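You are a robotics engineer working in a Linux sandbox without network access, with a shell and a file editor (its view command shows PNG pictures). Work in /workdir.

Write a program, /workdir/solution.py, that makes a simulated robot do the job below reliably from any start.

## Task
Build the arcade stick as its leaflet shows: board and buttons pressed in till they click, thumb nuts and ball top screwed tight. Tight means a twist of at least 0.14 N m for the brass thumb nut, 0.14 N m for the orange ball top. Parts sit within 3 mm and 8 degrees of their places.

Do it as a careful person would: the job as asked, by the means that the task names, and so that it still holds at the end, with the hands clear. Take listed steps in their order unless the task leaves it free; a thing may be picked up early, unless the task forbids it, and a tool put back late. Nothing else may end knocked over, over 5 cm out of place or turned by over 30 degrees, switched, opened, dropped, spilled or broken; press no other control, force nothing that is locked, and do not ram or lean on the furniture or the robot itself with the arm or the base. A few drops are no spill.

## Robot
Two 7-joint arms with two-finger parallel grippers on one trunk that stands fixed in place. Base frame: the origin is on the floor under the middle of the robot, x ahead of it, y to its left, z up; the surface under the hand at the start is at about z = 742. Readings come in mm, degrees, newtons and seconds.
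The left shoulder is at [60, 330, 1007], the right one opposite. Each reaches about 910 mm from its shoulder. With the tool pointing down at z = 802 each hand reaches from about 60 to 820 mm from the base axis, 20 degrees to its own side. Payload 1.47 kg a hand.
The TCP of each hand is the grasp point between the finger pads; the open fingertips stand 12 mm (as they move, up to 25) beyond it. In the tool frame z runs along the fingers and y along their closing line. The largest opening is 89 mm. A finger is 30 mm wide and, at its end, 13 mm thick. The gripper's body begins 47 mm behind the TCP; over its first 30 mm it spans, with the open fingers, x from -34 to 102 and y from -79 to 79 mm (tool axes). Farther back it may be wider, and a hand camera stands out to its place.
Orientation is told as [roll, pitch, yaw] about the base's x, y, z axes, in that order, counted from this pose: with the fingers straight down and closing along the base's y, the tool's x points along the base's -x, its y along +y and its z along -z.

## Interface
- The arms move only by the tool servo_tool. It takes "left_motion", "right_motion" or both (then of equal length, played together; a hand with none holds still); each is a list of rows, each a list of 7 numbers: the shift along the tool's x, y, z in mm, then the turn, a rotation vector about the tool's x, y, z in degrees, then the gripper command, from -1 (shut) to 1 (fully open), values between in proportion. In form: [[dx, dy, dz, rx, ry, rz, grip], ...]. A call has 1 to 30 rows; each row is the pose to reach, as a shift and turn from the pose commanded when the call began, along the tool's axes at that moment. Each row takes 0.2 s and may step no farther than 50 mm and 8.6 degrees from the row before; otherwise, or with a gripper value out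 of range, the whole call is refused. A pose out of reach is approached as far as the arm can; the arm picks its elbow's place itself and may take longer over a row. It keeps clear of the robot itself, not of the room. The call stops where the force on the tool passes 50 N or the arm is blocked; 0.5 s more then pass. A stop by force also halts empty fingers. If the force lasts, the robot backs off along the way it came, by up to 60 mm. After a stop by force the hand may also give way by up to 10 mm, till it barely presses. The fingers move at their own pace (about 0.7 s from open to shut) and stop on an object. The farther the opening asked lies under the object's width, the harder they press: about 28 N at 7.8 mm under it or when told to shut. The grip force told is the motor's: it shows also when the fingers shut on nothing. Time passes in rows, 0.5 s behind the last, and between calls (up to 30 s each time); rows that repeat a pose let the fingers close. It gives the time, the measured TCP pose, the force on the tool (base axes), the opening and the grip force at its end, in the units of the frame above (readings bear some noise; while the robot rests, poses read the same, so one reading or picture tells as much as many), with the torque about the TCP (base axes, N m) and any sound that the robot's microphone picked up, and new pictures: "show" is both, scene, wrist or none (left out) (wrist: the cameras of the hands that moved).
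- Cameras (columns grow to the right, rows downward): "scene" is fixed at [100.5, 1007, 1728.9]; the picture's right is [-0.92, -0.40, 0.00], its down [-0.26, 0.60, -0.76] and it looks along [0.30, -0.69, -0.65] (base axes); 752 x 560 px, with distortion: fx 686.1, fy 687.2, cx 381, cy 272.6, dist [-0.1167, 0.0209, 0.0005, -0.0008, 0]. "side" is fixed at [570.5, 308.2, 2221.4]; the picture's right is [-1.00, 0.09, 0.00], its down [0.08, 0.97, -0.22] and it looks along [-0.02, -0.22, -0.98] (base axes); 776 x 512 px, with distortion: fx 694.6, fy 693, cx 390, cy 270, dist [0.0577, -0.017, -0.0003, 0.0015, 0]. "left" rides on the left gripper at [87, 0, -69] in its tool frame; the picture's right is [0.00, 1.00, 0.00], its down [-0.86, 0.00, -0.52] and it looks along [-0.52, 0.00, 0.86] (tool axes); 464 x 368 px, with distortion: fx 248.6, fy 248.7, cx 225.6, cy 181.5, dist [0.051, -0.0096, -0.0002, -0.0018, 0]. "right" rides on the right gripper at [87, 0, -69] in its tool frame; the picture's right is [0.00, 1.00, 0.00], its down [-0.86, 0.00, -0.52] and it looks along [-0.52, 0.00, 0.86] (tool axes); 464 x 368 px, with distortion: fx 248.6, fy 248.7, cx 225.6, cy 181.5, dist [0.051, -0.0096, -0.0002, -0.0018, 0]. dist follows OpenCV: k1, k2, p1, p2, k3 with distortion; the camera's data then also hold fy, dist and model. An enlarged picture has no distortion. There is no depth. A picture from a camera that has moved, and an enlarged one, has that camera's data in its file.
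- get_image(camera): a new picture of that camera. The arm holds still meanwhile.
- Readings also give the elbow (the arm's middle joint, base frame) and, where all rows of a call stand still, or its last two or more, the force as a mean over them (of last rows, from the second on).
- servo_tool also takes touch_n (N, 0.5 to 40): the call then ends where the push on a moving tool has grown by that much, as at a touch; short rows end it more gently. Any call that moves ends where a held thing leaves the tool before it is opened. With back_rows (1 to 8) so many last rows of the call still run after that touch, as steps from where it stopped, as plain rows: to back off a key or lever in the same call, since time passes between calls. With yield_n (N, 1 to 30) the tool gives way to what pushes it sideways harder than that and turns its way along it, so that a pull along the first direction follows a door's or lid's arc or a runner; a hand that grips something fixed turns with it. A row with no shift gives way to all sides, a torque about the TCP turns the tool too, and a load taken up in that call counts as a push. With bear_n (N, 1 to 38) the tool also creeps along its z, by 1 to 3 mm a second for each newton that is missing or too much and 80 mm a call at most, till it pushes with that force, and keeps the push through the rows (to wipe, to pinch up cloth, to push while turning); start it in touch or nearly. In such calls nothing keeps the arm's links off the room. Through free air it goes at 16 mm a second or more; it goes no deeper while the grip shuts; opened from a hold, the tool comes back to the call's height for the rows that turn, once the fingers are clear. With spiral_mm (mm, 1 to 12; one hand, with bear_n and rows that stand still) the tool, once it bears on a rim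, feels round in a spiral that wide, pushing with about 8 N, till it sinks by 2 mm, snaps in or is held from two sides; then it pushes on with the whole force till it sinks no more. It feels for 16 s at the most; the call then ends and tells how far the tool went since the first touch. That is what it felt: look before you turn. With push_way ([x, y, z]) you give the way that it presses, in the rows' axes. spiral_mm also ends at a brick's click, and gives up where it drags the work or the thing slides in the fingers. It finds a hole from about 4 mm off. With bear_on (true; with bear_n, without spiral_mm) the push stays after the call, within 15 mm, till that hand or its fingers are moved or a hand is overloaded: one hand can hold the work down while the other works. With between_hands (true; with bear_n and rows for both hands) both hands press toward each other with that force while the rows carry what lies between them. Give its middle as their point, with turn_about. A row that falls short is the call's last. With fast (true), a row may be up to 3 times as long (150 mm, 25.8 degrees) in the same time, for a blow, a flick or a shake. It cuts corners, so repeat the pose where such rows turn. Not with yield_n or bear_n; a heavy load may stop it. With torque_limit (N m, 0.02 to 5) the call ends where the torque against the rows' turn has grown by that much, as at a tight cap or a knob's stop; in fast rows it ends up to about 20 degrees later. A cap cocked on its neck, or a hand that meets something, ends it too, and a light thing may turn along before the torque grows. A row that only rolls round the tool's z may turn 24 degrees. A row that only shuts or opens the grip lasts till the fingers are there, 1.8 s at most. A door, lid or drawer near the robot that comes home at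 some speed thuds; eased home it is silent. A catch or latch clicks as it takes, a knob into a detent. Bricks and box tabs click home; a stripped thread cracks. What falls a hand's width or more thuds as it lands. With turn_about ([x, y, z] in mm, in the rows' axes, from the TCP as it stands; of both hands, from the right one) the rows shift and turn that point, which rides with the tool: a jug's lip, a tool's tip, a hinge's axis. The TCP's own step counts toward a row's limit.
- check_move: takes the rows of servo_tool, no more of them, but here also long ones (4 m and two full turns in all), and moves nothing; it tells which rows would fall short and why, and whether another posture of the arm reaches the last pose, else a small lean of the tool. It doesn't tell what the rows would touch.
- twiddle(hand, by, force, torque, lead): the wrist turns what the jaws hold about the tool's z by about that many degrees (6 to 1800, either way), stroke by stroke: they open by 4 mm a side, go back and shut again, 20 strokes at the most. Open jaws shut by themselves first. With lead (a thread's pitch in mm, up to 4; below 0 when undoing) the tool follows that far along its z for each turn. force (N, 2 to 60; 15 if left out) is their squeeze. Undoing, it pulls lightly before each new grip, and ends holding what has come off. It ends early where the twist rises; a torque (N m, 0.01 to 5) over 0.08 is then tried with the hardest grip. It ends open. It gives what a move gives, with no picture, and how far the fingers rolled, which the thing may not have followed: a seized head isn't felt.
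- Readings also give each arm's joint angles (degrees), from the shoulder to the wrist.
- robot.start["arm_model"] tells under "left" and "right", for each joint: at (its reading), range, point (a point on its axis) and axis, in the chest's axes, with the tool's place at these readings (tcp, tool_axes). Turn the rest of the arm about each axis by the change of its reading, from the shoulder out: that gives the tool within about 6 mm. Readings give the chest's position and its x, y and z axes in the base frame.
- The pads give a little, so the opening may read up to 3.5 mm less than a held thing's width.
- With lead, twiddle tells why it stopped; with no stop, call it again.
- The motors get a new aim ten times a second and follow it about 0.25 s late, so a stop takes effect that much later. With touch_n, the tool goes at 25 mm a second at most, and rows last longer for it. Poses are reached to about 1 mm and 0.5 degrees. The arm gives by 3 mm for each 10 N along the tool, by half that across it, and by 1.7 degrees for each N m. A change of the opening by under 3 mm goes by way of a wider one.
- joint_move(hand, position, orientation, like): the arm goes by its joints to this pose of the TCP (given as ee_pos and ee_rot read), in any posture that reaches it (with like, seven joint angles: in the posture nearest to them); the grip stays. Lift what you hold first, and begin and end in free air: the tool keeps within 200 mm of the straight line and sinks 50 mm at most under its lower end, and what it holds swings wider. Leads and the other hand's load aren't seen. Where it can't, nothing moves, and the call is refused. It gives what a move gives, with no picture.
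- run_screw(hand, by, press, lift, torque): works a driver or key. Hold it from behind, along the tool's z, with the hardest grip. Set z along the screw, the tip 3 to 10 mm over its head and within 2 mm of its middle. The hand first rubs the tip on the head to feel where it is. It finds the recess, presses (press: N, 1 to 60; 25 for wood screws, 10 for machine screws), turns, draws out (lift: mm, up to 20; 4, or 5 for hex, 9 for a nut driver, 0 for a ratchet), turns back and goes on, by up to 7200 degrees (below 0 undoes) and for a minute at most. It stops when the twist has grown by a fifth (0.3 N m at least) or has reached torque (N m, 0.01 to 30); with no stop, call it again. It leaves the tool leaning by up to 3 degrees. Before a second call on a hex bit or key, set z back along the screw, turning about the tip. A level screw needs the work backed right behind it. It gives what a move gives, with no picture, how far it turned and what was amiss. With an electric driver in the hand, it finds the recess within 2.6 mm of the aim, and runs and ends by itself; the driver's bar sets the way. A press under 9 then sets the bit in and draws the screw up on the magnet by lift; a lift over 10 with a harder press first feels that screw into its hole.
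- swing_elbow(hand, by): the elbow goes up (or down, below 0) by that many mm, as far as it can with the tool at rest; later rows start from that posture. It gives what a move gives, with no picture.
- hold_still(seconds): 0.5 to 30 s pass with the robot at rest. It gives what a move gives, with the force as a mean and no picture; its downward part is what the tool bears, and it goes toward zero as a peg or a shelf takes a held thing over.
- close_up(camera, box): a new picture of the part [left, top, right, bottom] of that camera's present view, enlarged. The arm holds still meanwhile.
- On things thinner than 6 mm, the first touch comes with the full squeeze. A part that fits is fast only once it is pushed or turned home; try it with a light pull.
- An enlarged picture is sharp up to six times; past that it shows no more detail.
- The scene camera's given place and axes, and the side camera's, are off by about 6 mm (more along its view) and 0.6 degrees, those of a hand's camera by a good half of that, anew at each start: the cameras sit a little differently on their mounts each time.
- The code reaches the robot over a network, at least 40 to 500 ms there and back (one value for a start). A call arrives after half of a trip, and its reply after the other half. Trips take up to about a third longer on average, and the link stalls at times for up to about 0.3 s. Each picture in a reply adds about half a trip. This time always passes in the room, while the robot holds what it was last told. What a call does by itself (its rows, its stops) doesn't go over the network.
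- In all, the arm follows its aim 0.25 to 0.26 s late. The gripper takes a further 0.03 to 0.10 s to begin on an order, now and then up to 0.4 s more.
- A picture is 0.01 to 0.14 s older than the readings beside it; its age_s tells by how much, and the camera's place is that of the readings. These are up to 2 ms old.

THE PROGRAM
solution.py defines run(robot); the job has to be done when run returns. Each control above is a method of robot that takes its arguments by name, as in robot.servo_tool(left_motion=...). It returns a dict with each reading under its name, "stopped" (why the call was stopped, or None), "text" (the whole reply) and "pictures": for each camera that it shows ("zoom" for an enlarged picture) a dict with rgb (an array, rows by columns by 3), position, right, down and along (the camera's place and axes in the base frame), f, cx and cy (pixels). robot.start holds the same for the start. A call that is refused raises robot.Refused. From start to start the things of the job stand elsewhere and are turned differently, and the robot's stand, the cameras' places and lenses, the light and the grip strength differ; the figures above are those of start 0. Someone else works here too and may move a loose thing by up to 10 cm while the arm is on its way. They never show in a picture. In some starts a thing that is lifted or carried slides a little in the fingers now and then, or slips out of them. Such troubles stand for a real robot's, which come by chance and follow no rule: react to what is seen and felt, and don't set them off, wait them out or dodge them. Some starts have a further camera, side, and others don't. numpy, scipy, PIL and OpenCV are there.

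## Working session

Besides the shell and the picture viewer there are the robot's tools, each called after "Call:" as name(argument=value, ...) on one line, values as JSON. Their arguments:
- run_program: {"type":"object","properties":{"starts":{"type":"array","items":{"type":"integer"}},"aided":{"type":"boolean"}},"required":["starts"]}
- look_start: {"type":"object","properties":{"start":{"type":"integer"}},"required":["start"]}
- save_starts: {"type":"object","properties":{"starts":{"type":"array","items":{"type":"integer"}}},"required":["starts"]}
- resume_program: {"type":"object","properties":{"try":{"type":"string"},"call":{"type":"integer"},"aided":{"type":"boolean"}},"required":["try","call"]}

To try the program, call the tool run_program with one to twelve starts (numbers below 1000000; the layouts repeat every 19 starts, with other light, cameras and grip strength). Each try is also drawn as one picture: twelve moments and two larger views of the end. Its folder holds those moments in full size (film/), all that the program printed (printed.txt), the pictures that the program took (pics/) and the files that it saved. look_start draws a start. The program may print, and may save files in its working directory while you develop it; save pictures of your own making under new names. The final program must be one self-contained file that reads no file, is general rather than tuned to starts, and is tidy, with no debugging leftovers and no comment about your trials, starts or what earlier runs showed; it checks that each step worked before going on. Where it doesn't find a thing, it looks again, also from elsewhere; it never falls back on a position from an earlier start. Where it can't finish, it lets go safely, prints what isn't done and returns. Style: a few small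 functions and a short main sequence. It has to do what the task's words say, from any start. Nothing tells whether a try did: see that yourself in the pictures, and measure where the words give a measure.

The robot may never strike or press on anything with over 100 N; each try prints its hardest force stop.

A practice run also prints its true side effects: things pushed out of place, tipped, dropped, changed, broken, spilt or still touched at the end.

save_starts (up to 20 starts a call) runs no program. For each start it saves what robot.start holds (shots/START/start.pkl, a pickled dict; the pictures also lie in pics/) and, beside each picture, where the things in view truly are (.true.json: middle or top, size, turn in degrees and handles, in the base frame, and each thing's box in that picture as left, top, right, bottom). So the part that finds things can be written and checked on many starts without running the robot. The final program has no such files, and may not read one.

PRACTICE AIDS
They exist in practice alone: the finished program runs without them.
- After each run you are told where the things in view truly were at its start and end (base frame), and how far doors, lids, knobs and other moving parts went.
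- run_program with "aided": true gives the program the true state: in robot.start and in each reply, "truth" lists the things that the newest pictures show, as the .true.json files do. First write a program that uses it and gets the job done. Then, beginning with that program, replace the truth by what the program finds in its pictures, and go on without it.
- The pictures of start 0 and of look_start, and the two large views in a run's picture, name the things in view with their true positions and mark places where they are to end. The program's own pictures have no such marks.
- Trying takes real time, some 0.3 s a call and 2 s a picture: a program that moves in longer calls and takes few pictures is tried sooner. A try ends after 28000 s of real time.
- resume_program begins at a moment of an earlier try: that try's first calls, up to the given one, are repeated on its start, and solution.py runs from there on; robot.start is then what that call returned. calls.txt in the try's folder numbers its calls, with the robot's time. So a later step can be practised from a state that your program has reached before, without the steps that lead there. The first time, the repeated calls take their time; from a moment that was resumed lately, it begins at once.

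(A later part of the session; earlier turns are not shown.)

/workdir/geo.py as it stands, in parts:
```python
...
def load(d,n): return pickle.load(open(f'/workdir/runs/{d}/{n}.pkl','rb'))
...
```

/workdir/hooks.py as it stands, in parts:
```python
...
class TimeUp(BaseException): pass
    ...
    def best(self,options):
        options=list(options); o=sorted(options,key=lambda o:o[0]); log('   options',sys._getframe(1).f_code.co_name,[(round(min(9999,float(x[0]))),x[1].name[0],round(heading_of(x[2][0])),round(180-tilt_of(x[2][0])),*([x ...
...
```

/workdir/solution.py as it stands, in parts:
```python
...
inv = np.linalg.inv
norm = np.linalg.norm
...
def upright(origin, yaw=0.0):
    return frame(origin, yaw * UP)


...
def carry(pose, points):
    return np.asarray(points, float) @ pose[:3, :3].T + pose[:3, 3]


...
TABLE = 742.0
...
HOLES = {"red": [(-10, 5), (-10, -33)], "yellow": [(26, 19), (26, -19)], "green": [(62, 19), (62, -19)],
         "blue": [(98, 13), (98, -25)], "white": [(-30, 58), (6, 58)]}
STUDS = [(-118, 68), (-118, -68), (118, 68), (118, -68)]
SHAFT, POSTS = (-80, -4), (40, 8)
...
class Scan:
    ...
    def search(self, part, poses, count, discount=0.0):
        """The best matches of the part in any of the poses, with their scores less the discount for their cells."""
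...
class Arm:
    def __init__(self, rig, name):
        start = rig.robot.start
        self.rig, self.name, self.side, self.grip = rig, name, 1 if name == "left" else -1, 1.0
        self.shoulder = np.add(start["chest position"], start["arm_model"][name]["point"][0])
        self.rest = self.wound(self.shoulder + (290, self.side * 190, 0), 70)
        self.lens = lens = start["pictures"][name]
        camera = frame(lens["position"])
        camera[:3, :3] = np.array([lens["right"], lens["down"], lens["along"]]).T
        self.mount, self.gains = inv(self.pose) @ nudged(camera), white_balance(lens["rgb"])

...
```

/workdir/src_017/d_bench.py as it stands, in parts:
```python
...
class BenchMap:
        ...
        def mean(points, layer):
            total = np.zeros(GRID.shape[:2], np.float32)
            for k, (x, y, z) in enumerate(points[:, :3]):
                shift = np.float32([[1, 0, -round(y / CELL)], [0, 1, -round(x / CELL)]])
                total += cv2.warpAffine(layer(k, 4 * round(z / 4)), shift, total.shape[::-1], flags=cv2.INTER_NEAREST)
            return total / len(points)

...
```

View /workdir/v/end_a.png

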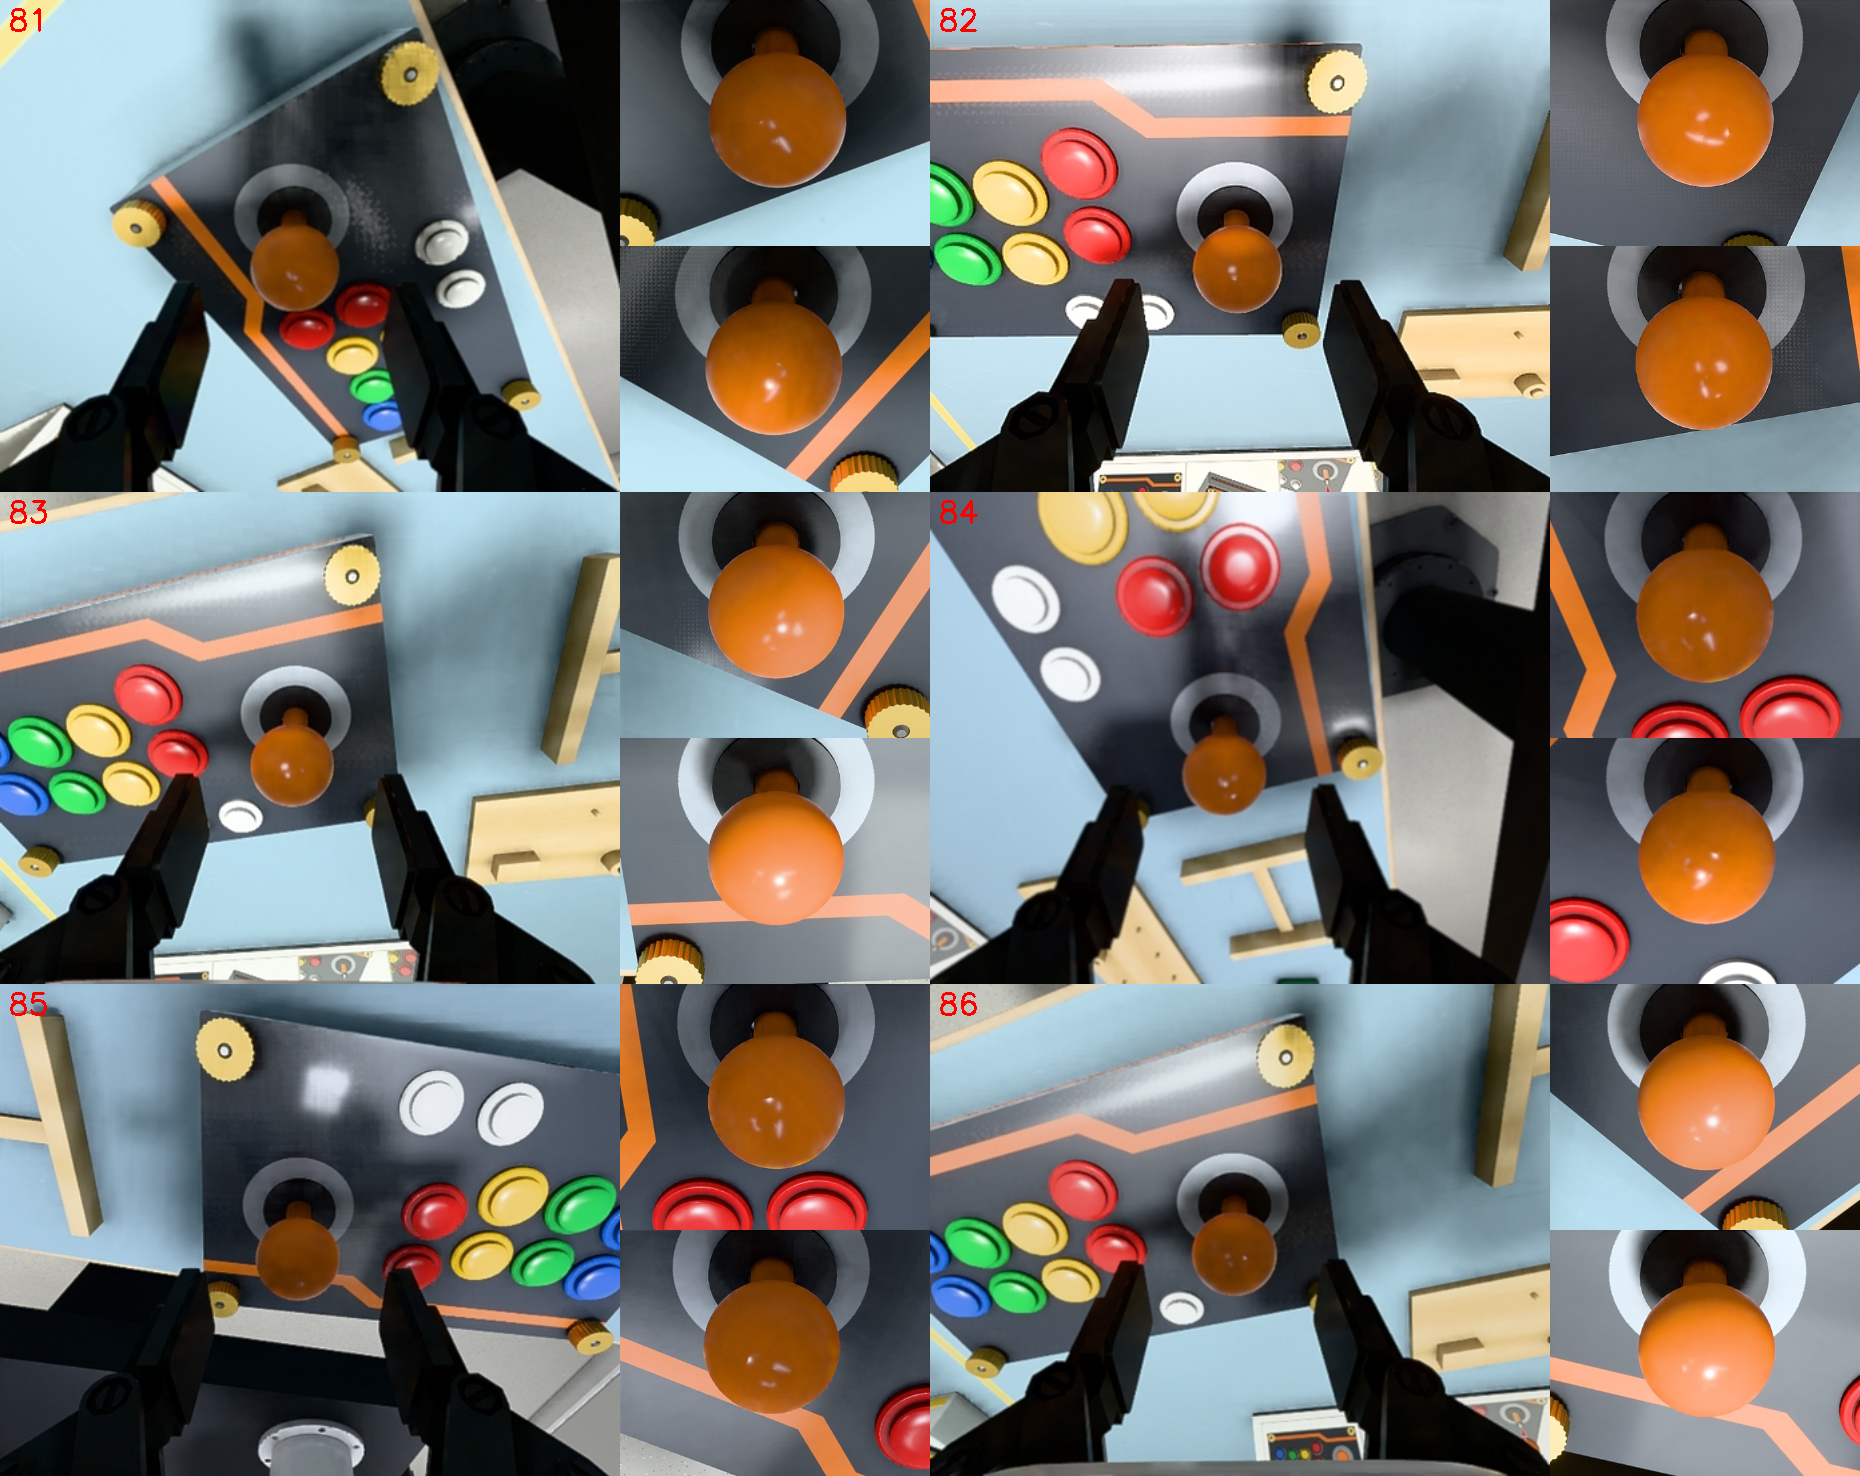

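View /workdir/v/end_b.png

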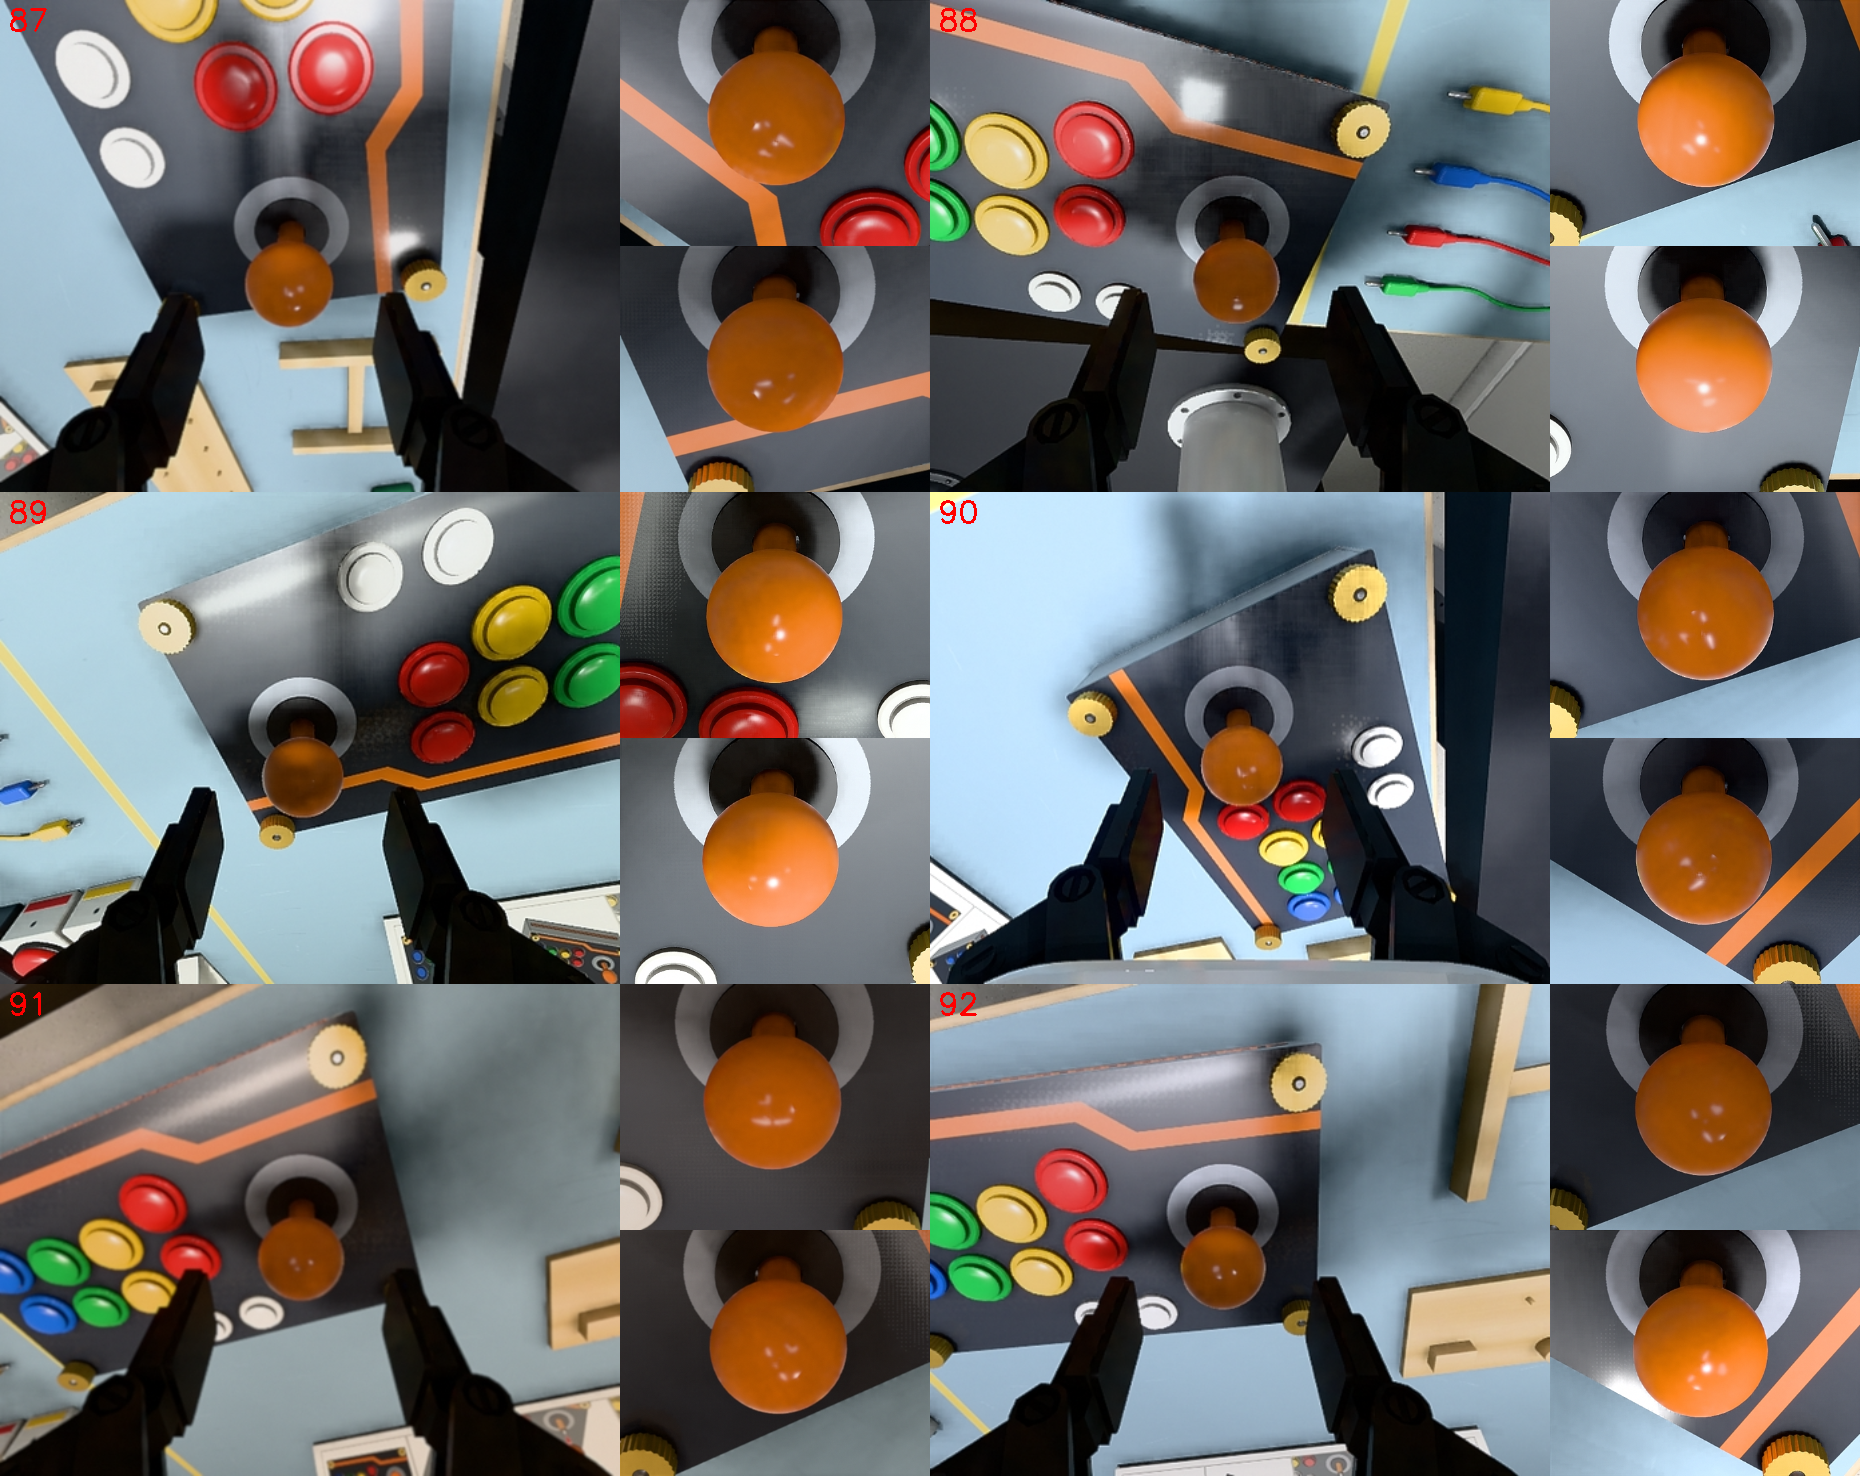

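```bash
cd /workdir && cat runs/029_start81/pics/999_zoom.json | head -c 600; echo; python3 - <<'EOF'
import glob,cv2,numpy as np,re,json
from solution import *
END={81:((363,-236,85),[(359,-316),(363,-237),(359,-316),(359,-316),(359,-196),(306,-112),(284,-347),(419,-360),(442,-125),(357,-246),(395,-250),(347,-209),(385,-213),(350,-173),(388,-177)]),
82:((422,-134,-92),[(422,-54),(422,-135),(422,-54),(422,-54),(429,-174),(349,-249),(359,-13),(485,-255),(495,-19),(427,-125),(389,-123),(439,-161),(402,-160),(400,-196),(438,-197)]),
83:((375,-126,-87),[(367,-46),(375,-126),(367,-46),(367,-46),(385,-165),(448,-240),(312,-247),(301,-11),(437,-5),(342,-117),(380,-115),(395,-151),(357,-153),(359,-188),(397,-187)]),
84:((406,-296,-89),[(400,-216),(406,-296),(401,-216),(401,-216),(415,-335),(477,-412),(472,-176),(341,-415),(336,-179),(411,-286),(373,-287),(425,-322),(387,-323),(388,-359),(426,-358)]),
85:((421,-324,-86),[(412,-244),(421,-323),(411,-244),(411,-244),(432,-363),(481,-201),(361,-446),(345,-210),(497,-437),(426,-313),(388,-316),(442,-348),(404,-350),(444,-384),(407,-386)]),
86:((322,-187,-92),[(320,-107),(322,-187),(320,-106),(320,-106),(328,-227),(393,-71),(250,-303),(386,-307),(257,-67),(289,-176),(327,-178),(302,-213),(340,-214),(339,-250),(301,-249)]),
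87:((329,-288,-89),[(323,-208),(329,-289),(323,-208),(323,-209),(338,-328),(394,-168),(264,-408),(400,-404),(258,-172),(296,-280),(334,-279),(349,-314),(311,-315),(350,-350),(312,-351)]),
88:((324,-214,83),[(318,-294),(325,-215),(318,-294),(319,-294),(321,-174),(271,-89),(406,-106),(242,-323),(377,-340),(356,-229),(318,-224),(347,-191),(309,-186),(313,-151),(351,-155)]),
89:((333,-61,90),[(336,-141),(332,-61),(337,-141),(336,-141),(325,-21),(265,-179),(265,57),(401,-179),(401,57),(327,-71),(365,-71),(351,-35),(313,-35),(313,1),(351,1)]),
90:((315,-189,97),[(329,-268),(315,-190),(330,-268),(330,-268),(303,-151),(368,-64),(233,-81),(398,-298),(263,-315),(311,-201),(349,-196),(331,-162),(293,-167),(326,-126),(288,-131)]),
91:((309,-204,-91),[(306,-124),(309,-204),(307,-124),(307,-124),(316,-245),(375,-324),(239,-321),(243,-85),(379,-88),(314,-194),(276,-194),(327,-230),(289,-230),(289,-266),(327,-266)]),
92:((366,-131,-94),[(368,-51),(365,-131),(367,-51),(367,-51),(371,-171),(442,-18),(425,-254),(306,-8),(289,-244),(371,-122),(333,-119),(382,-159),(344,-156),(342,-192),(379,-194)])}
targets=[[SHAFT],[(0,0)],[SHAFT],[SHAFT],[POSTS]]+[STUDS]*4+[HOLES['red']]*2+[HOLES['yellow']]*2+[HOLES['green']]*2
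def pics(s):
    return sorted(glob.glob(f'runs/029_start{s}/pics/*.png'),key=lambda f:int(re.search(r'/(\d+)_',f.split('pics')[1])[1]))
tiles=[]
for s,(c,P) in END.items():
    case=upright((c[0],c[1],TABLE),c[2])
    e=[min(norm(carry(inv(case),(*p,0))[:2]-t) for t in T) for p,T in zip(P,targets)]
    print(s,'worst sideways miss %.1f mm'%max(e))
    blue=carry(case,[(*h,58) for h in HOLES['blue']]); best=None
    files=pics(s)
    for k,f in enumerate(files[-45:]):
        j=json.load(open(f[:-3]+'json')); R=np.array([j['right'],j['down'],j['along']]); l=(blue-j['position'])@R.T
        if l[:,2].min()<20: continue
        px=j['f']*l[:,:2]/l[:,2:]+(j['cx'],j['cy']); im=cv2.imread(f); h,w=im.shape[:2]; r=j['f']*14/l[:,2].min()
        if (px>r).all() and (px<(w-r,h-r)).all():
            hsv=cv2.cvtColor(im,cv2.COLOR_BGR2HSV); m=cv2.inRange(hsv,(100,110,50),(125,255,255))
            sc=min(m[int(y-r*.7):int(y+r*.7),int(x-r*.7):int(x+r*.7)].mean() for x,y in px)/255
            if sc>0.6 and (best is None or r>best[0]): best=(r,im,px,f)
    if best is None: t=np.zeros((360,460,3),np.uint8)
    else:
        r,im,px,f=best; x,y=px.mean(0); M=np.float32([[1,0,0],[0,1,0]])*55/r; M[:,2]=np.array([230,180])-55/r*np.array([x,y]); t=cv2.warpAffine(im,M,(460,360),flags=cv2.INTER_CUBIC)
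        cv2.putText(t,f.split('/')[-1][:-9]+' of '+files[-1].split('/')[-1][:-9],(70,30),0,0.7,(0,0,255),2)
    cv2.putText(t,str(s),(8,30),0,1,(0,0,255),2); tiles.append(t)
cv2.imwrite('v/blue.png',np.vstack([np.hstack(tiles[i:i+4]) for i in (0,4,8)]))
EOF
```

```text
{"position": [462.6, -253.2, 1003.9], "right": [0.5018, -0.865, -0.0032], "down": [-0.7403, -0.4314, 0.5156], "along": [-0.4473, -0.2563, -0.8568], "f": 1476.6, "cx": 223.5, "cy": 198.8, "age_s": 0.022}
81 worst sideways miss 1.5 mm
82 worst sideways miss 1.2 mm
83 worst sideways miss 1.3 mm
84 worst sideways miss 1.2 mm
85 worst sideways miss 1.3 mm
86 worst sideways miss 1.2 mm
87 worst sideways miss 1.4 mm
88 worst sideways miss 1.4 mm
89 worst sideways miss 1.0 mm
90 worst sideways miss 1.5 mm
91 worst sideways miss 0.9 mm
92 worst sideways miss 1.6 mm
```

View /workdir/v/blue.png

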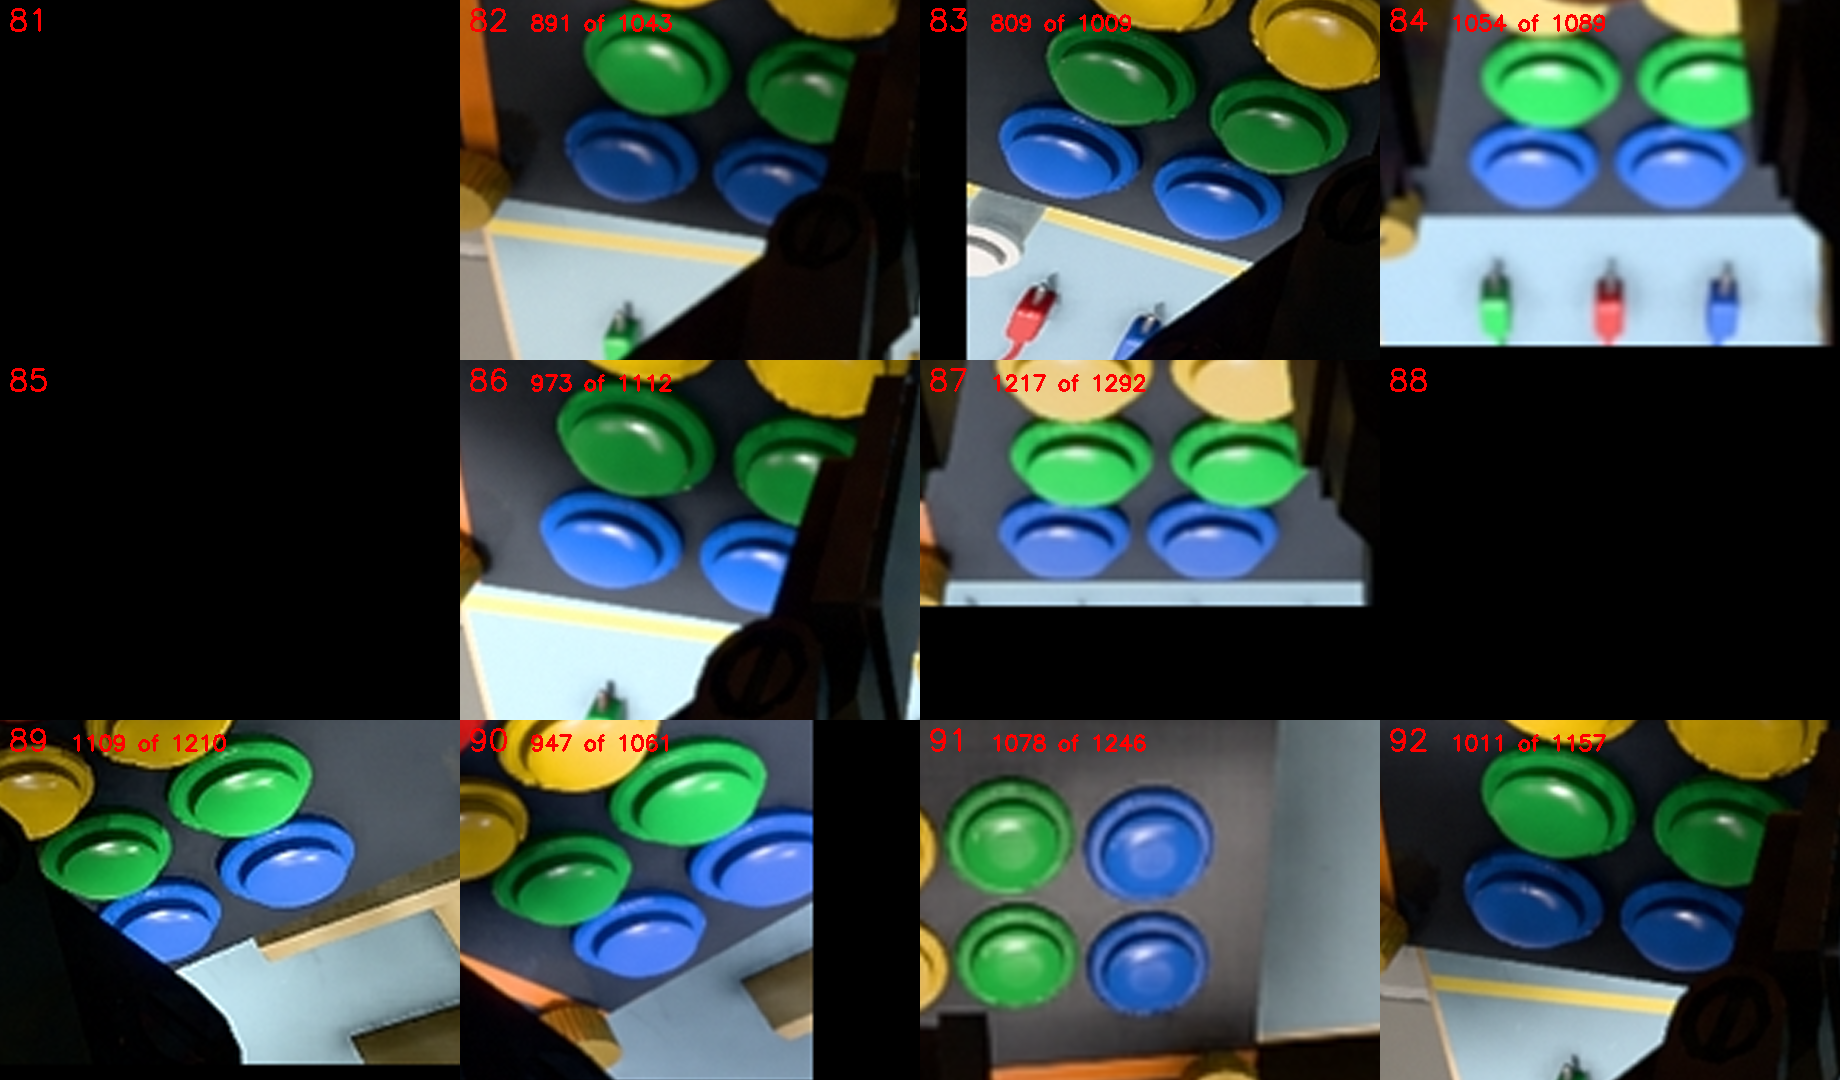

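```bash
cd /workdir && python3 - <<'EOF'
import glob,cv2,numpy as np,re,json
from solution import *
def pics(s):
    return sorted(glob.glob(f'runs/029_start{s}/pics/*.png'),key=lambda f:int(re.search(r'/(\d+)_',f.split('pics')[1])[1]))
rows=[]
for s,c in {81:(363,-236,85),85:(421,-324,-86),88:(324,-214,83)}.items():
    case=upright((c[0],c[1],TABLE),c[2]); files=pics(s); tiles=[]
    for hole in HOLES['blue']:
        p=carry(case,(*hole,58)); found=[]
        for f in files[-58:]:
            j=json.load(open(f[:-3]+'json')); l=np.array([j['right'],j['down'],j['along']])@(p-j['position'])
            if l[2]<20: continue
            x,y=j['f']*l[:2]/l[2]+(j['cx'],j['cy']); im=cv2.imread(f); h,w=im.shape[:2]; r=j['f']*14/l[2]
            if .6*r<x<w-.6*r and .6*r<y<h-.6*r:
                m=cv2.inRange(cv2.cvtColor(im,cv2.COLOR_BGR2HSV),(100,90,40),(125,255,255))
                if m[int(y-r*.5):int(y+r*.5),int(x-r*.5):int(x+r*.5)].mean()>150: found.append((f,im,x,y,r))
        for f,im,x,y,r in (found[-1:]+sorted(found[:-1],key=lambda a:-a[4])[:1]+[found[-1]])[:2]:
            M=np.float32([[1,0,0],[0,1,0]])*55/r; M[:,2]=np.array([230,180])-55/r*np.array([x,y]); t=cv2.warpAffine(im,M,(460,360),flags=cv2.INTER_CUBIC)
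            cv2.putText(t,f"{s} {hole} {f.split('/')[-1][:-9]}/{files[-1].split('/')[-1][:-9]}",(8,26),0,0.7,(0,0,255),2); tiles.append(t)
    rows.append(np.hstack(tiles))
cv2.imwrite('v/blue2.png',np.vstack(rows))
# the last pictures before each repeated survey
rows=[]
for s in (86,87,88,89,91,92):
    files=pics(s); J=[json.load(open(f[:-3]+'json')) for f in files]
    wide=[j['f']<300 and j['position'][2]>TABLE+300 for j in J]; k=40
    while k<len(files)-12:
        if all(wide[k:k+10]):
            tiles=[]
            for f in files[k-6:k]:
                t=cv2.resize(cv2.imread(f),(200,158)); cv2.putText(t,f"{s}:{f.split('/')[-1][:-9]}",(3,16),0,0.55,(0,0,255),2); tiles.append(t)
            rows.append(np.hstack(tiles)); k+=24
        else: k+=1
print(len(rows)); cv2.imwrite('v/setbacks.png',np.vstack(rows))
EOF
for s in $(seq 81 92); do echo -n "$s twiddles $(grep -c twiddle runs/029_start$s/calls.txt); "; cmp -s runs/029_start$s/solution.py solution.py && echo same file; done
```

```text
12
81 twiddles 18; same file
82 twiddles 18; same file
83 twiddles 19; same file
84 twiddles 18; same file
85 twiddles 18; same file
86 twiddles 18; same file
87 twiddles 20; same file
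88 twiddles 36; same file
89 twiddles 19; same file
90 twiddles 19; same file
91 twiddles 25; same file
92 twiddles 19; same file
```

View /workdir/v/blue2.png

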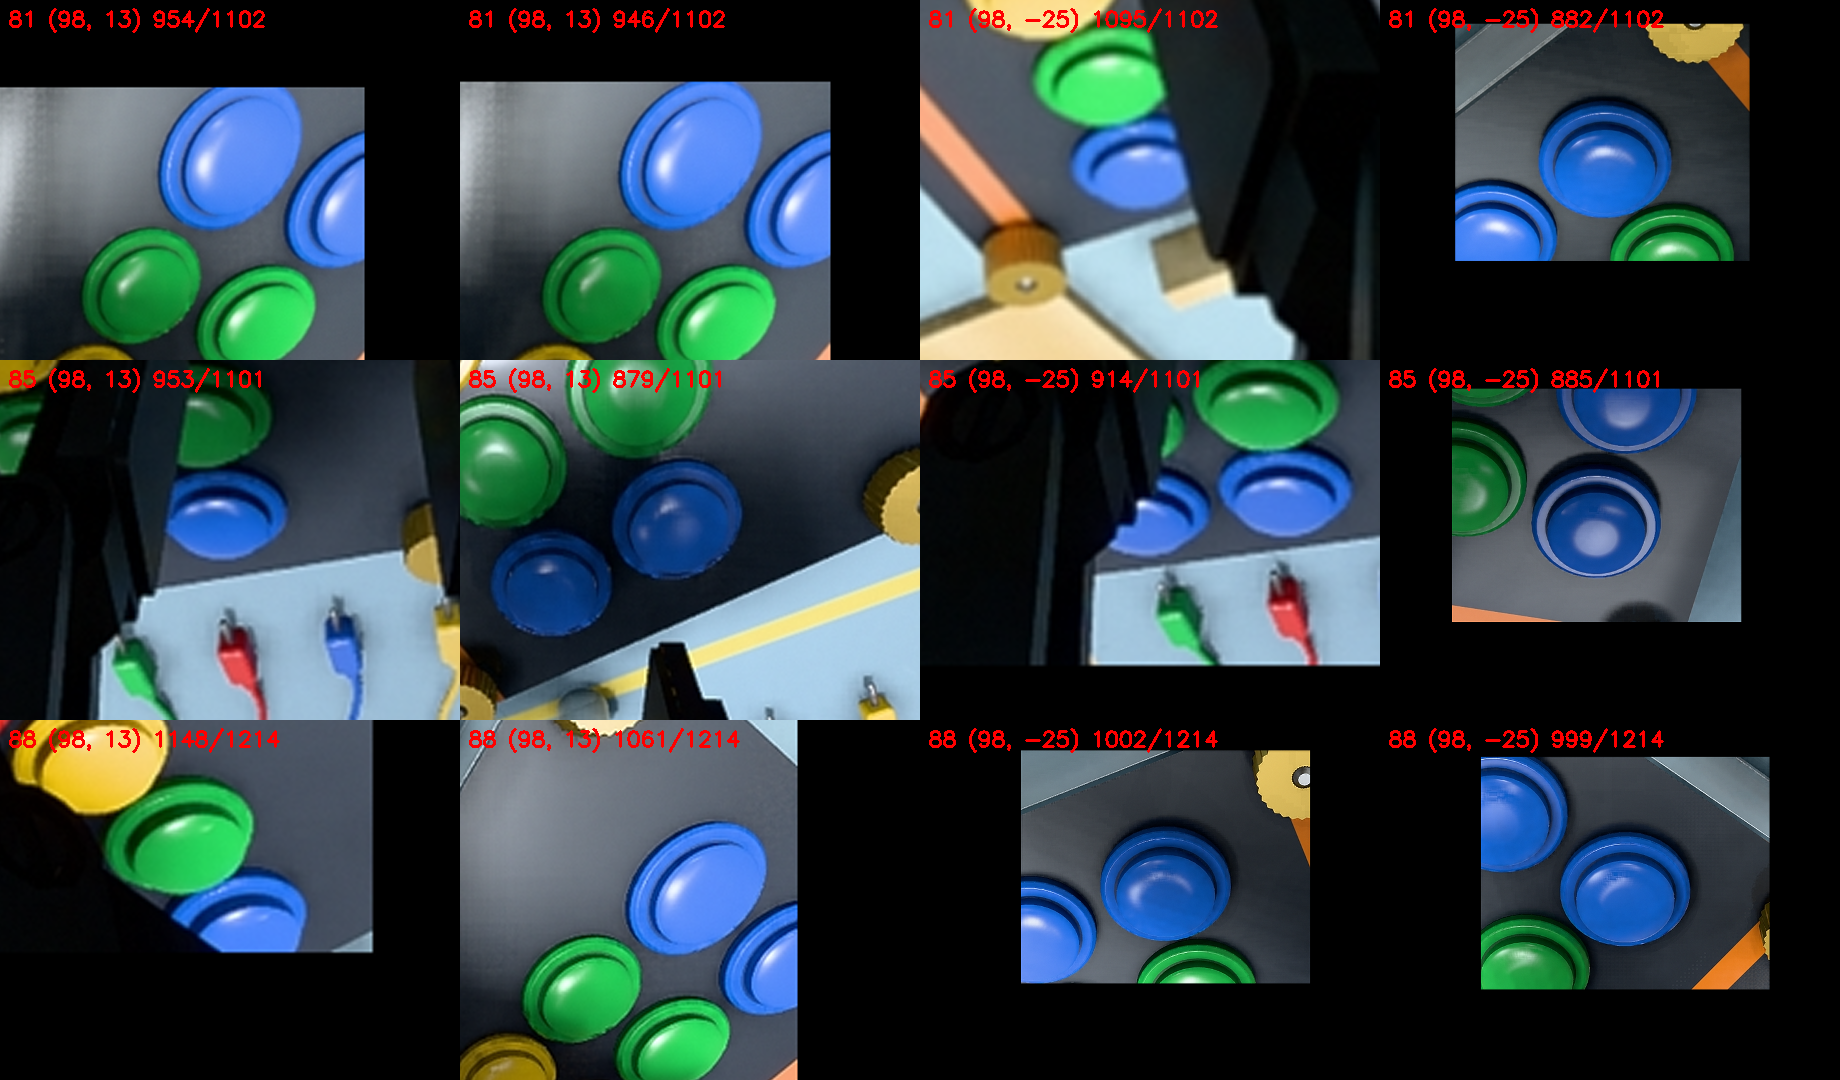

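View /workdir/v/setbacks.png

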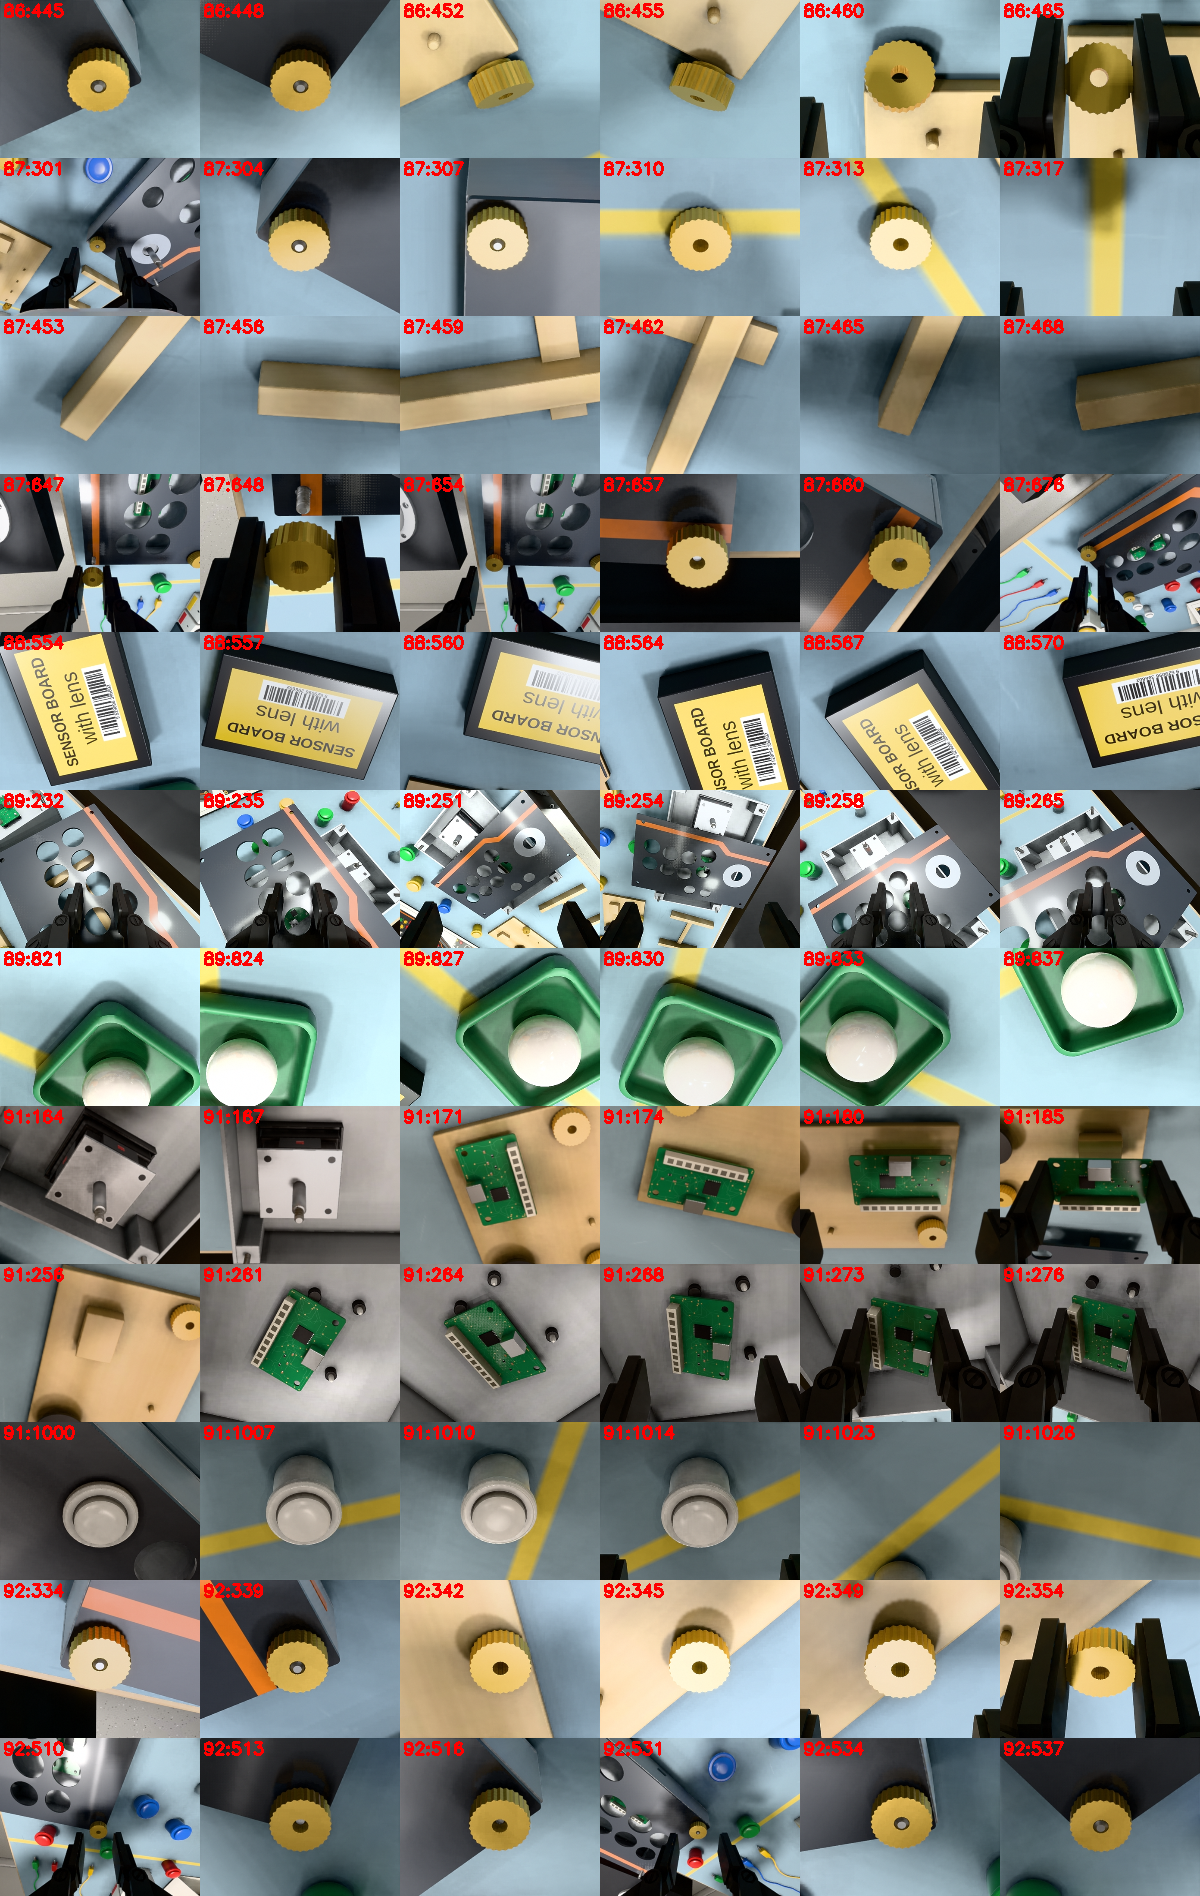

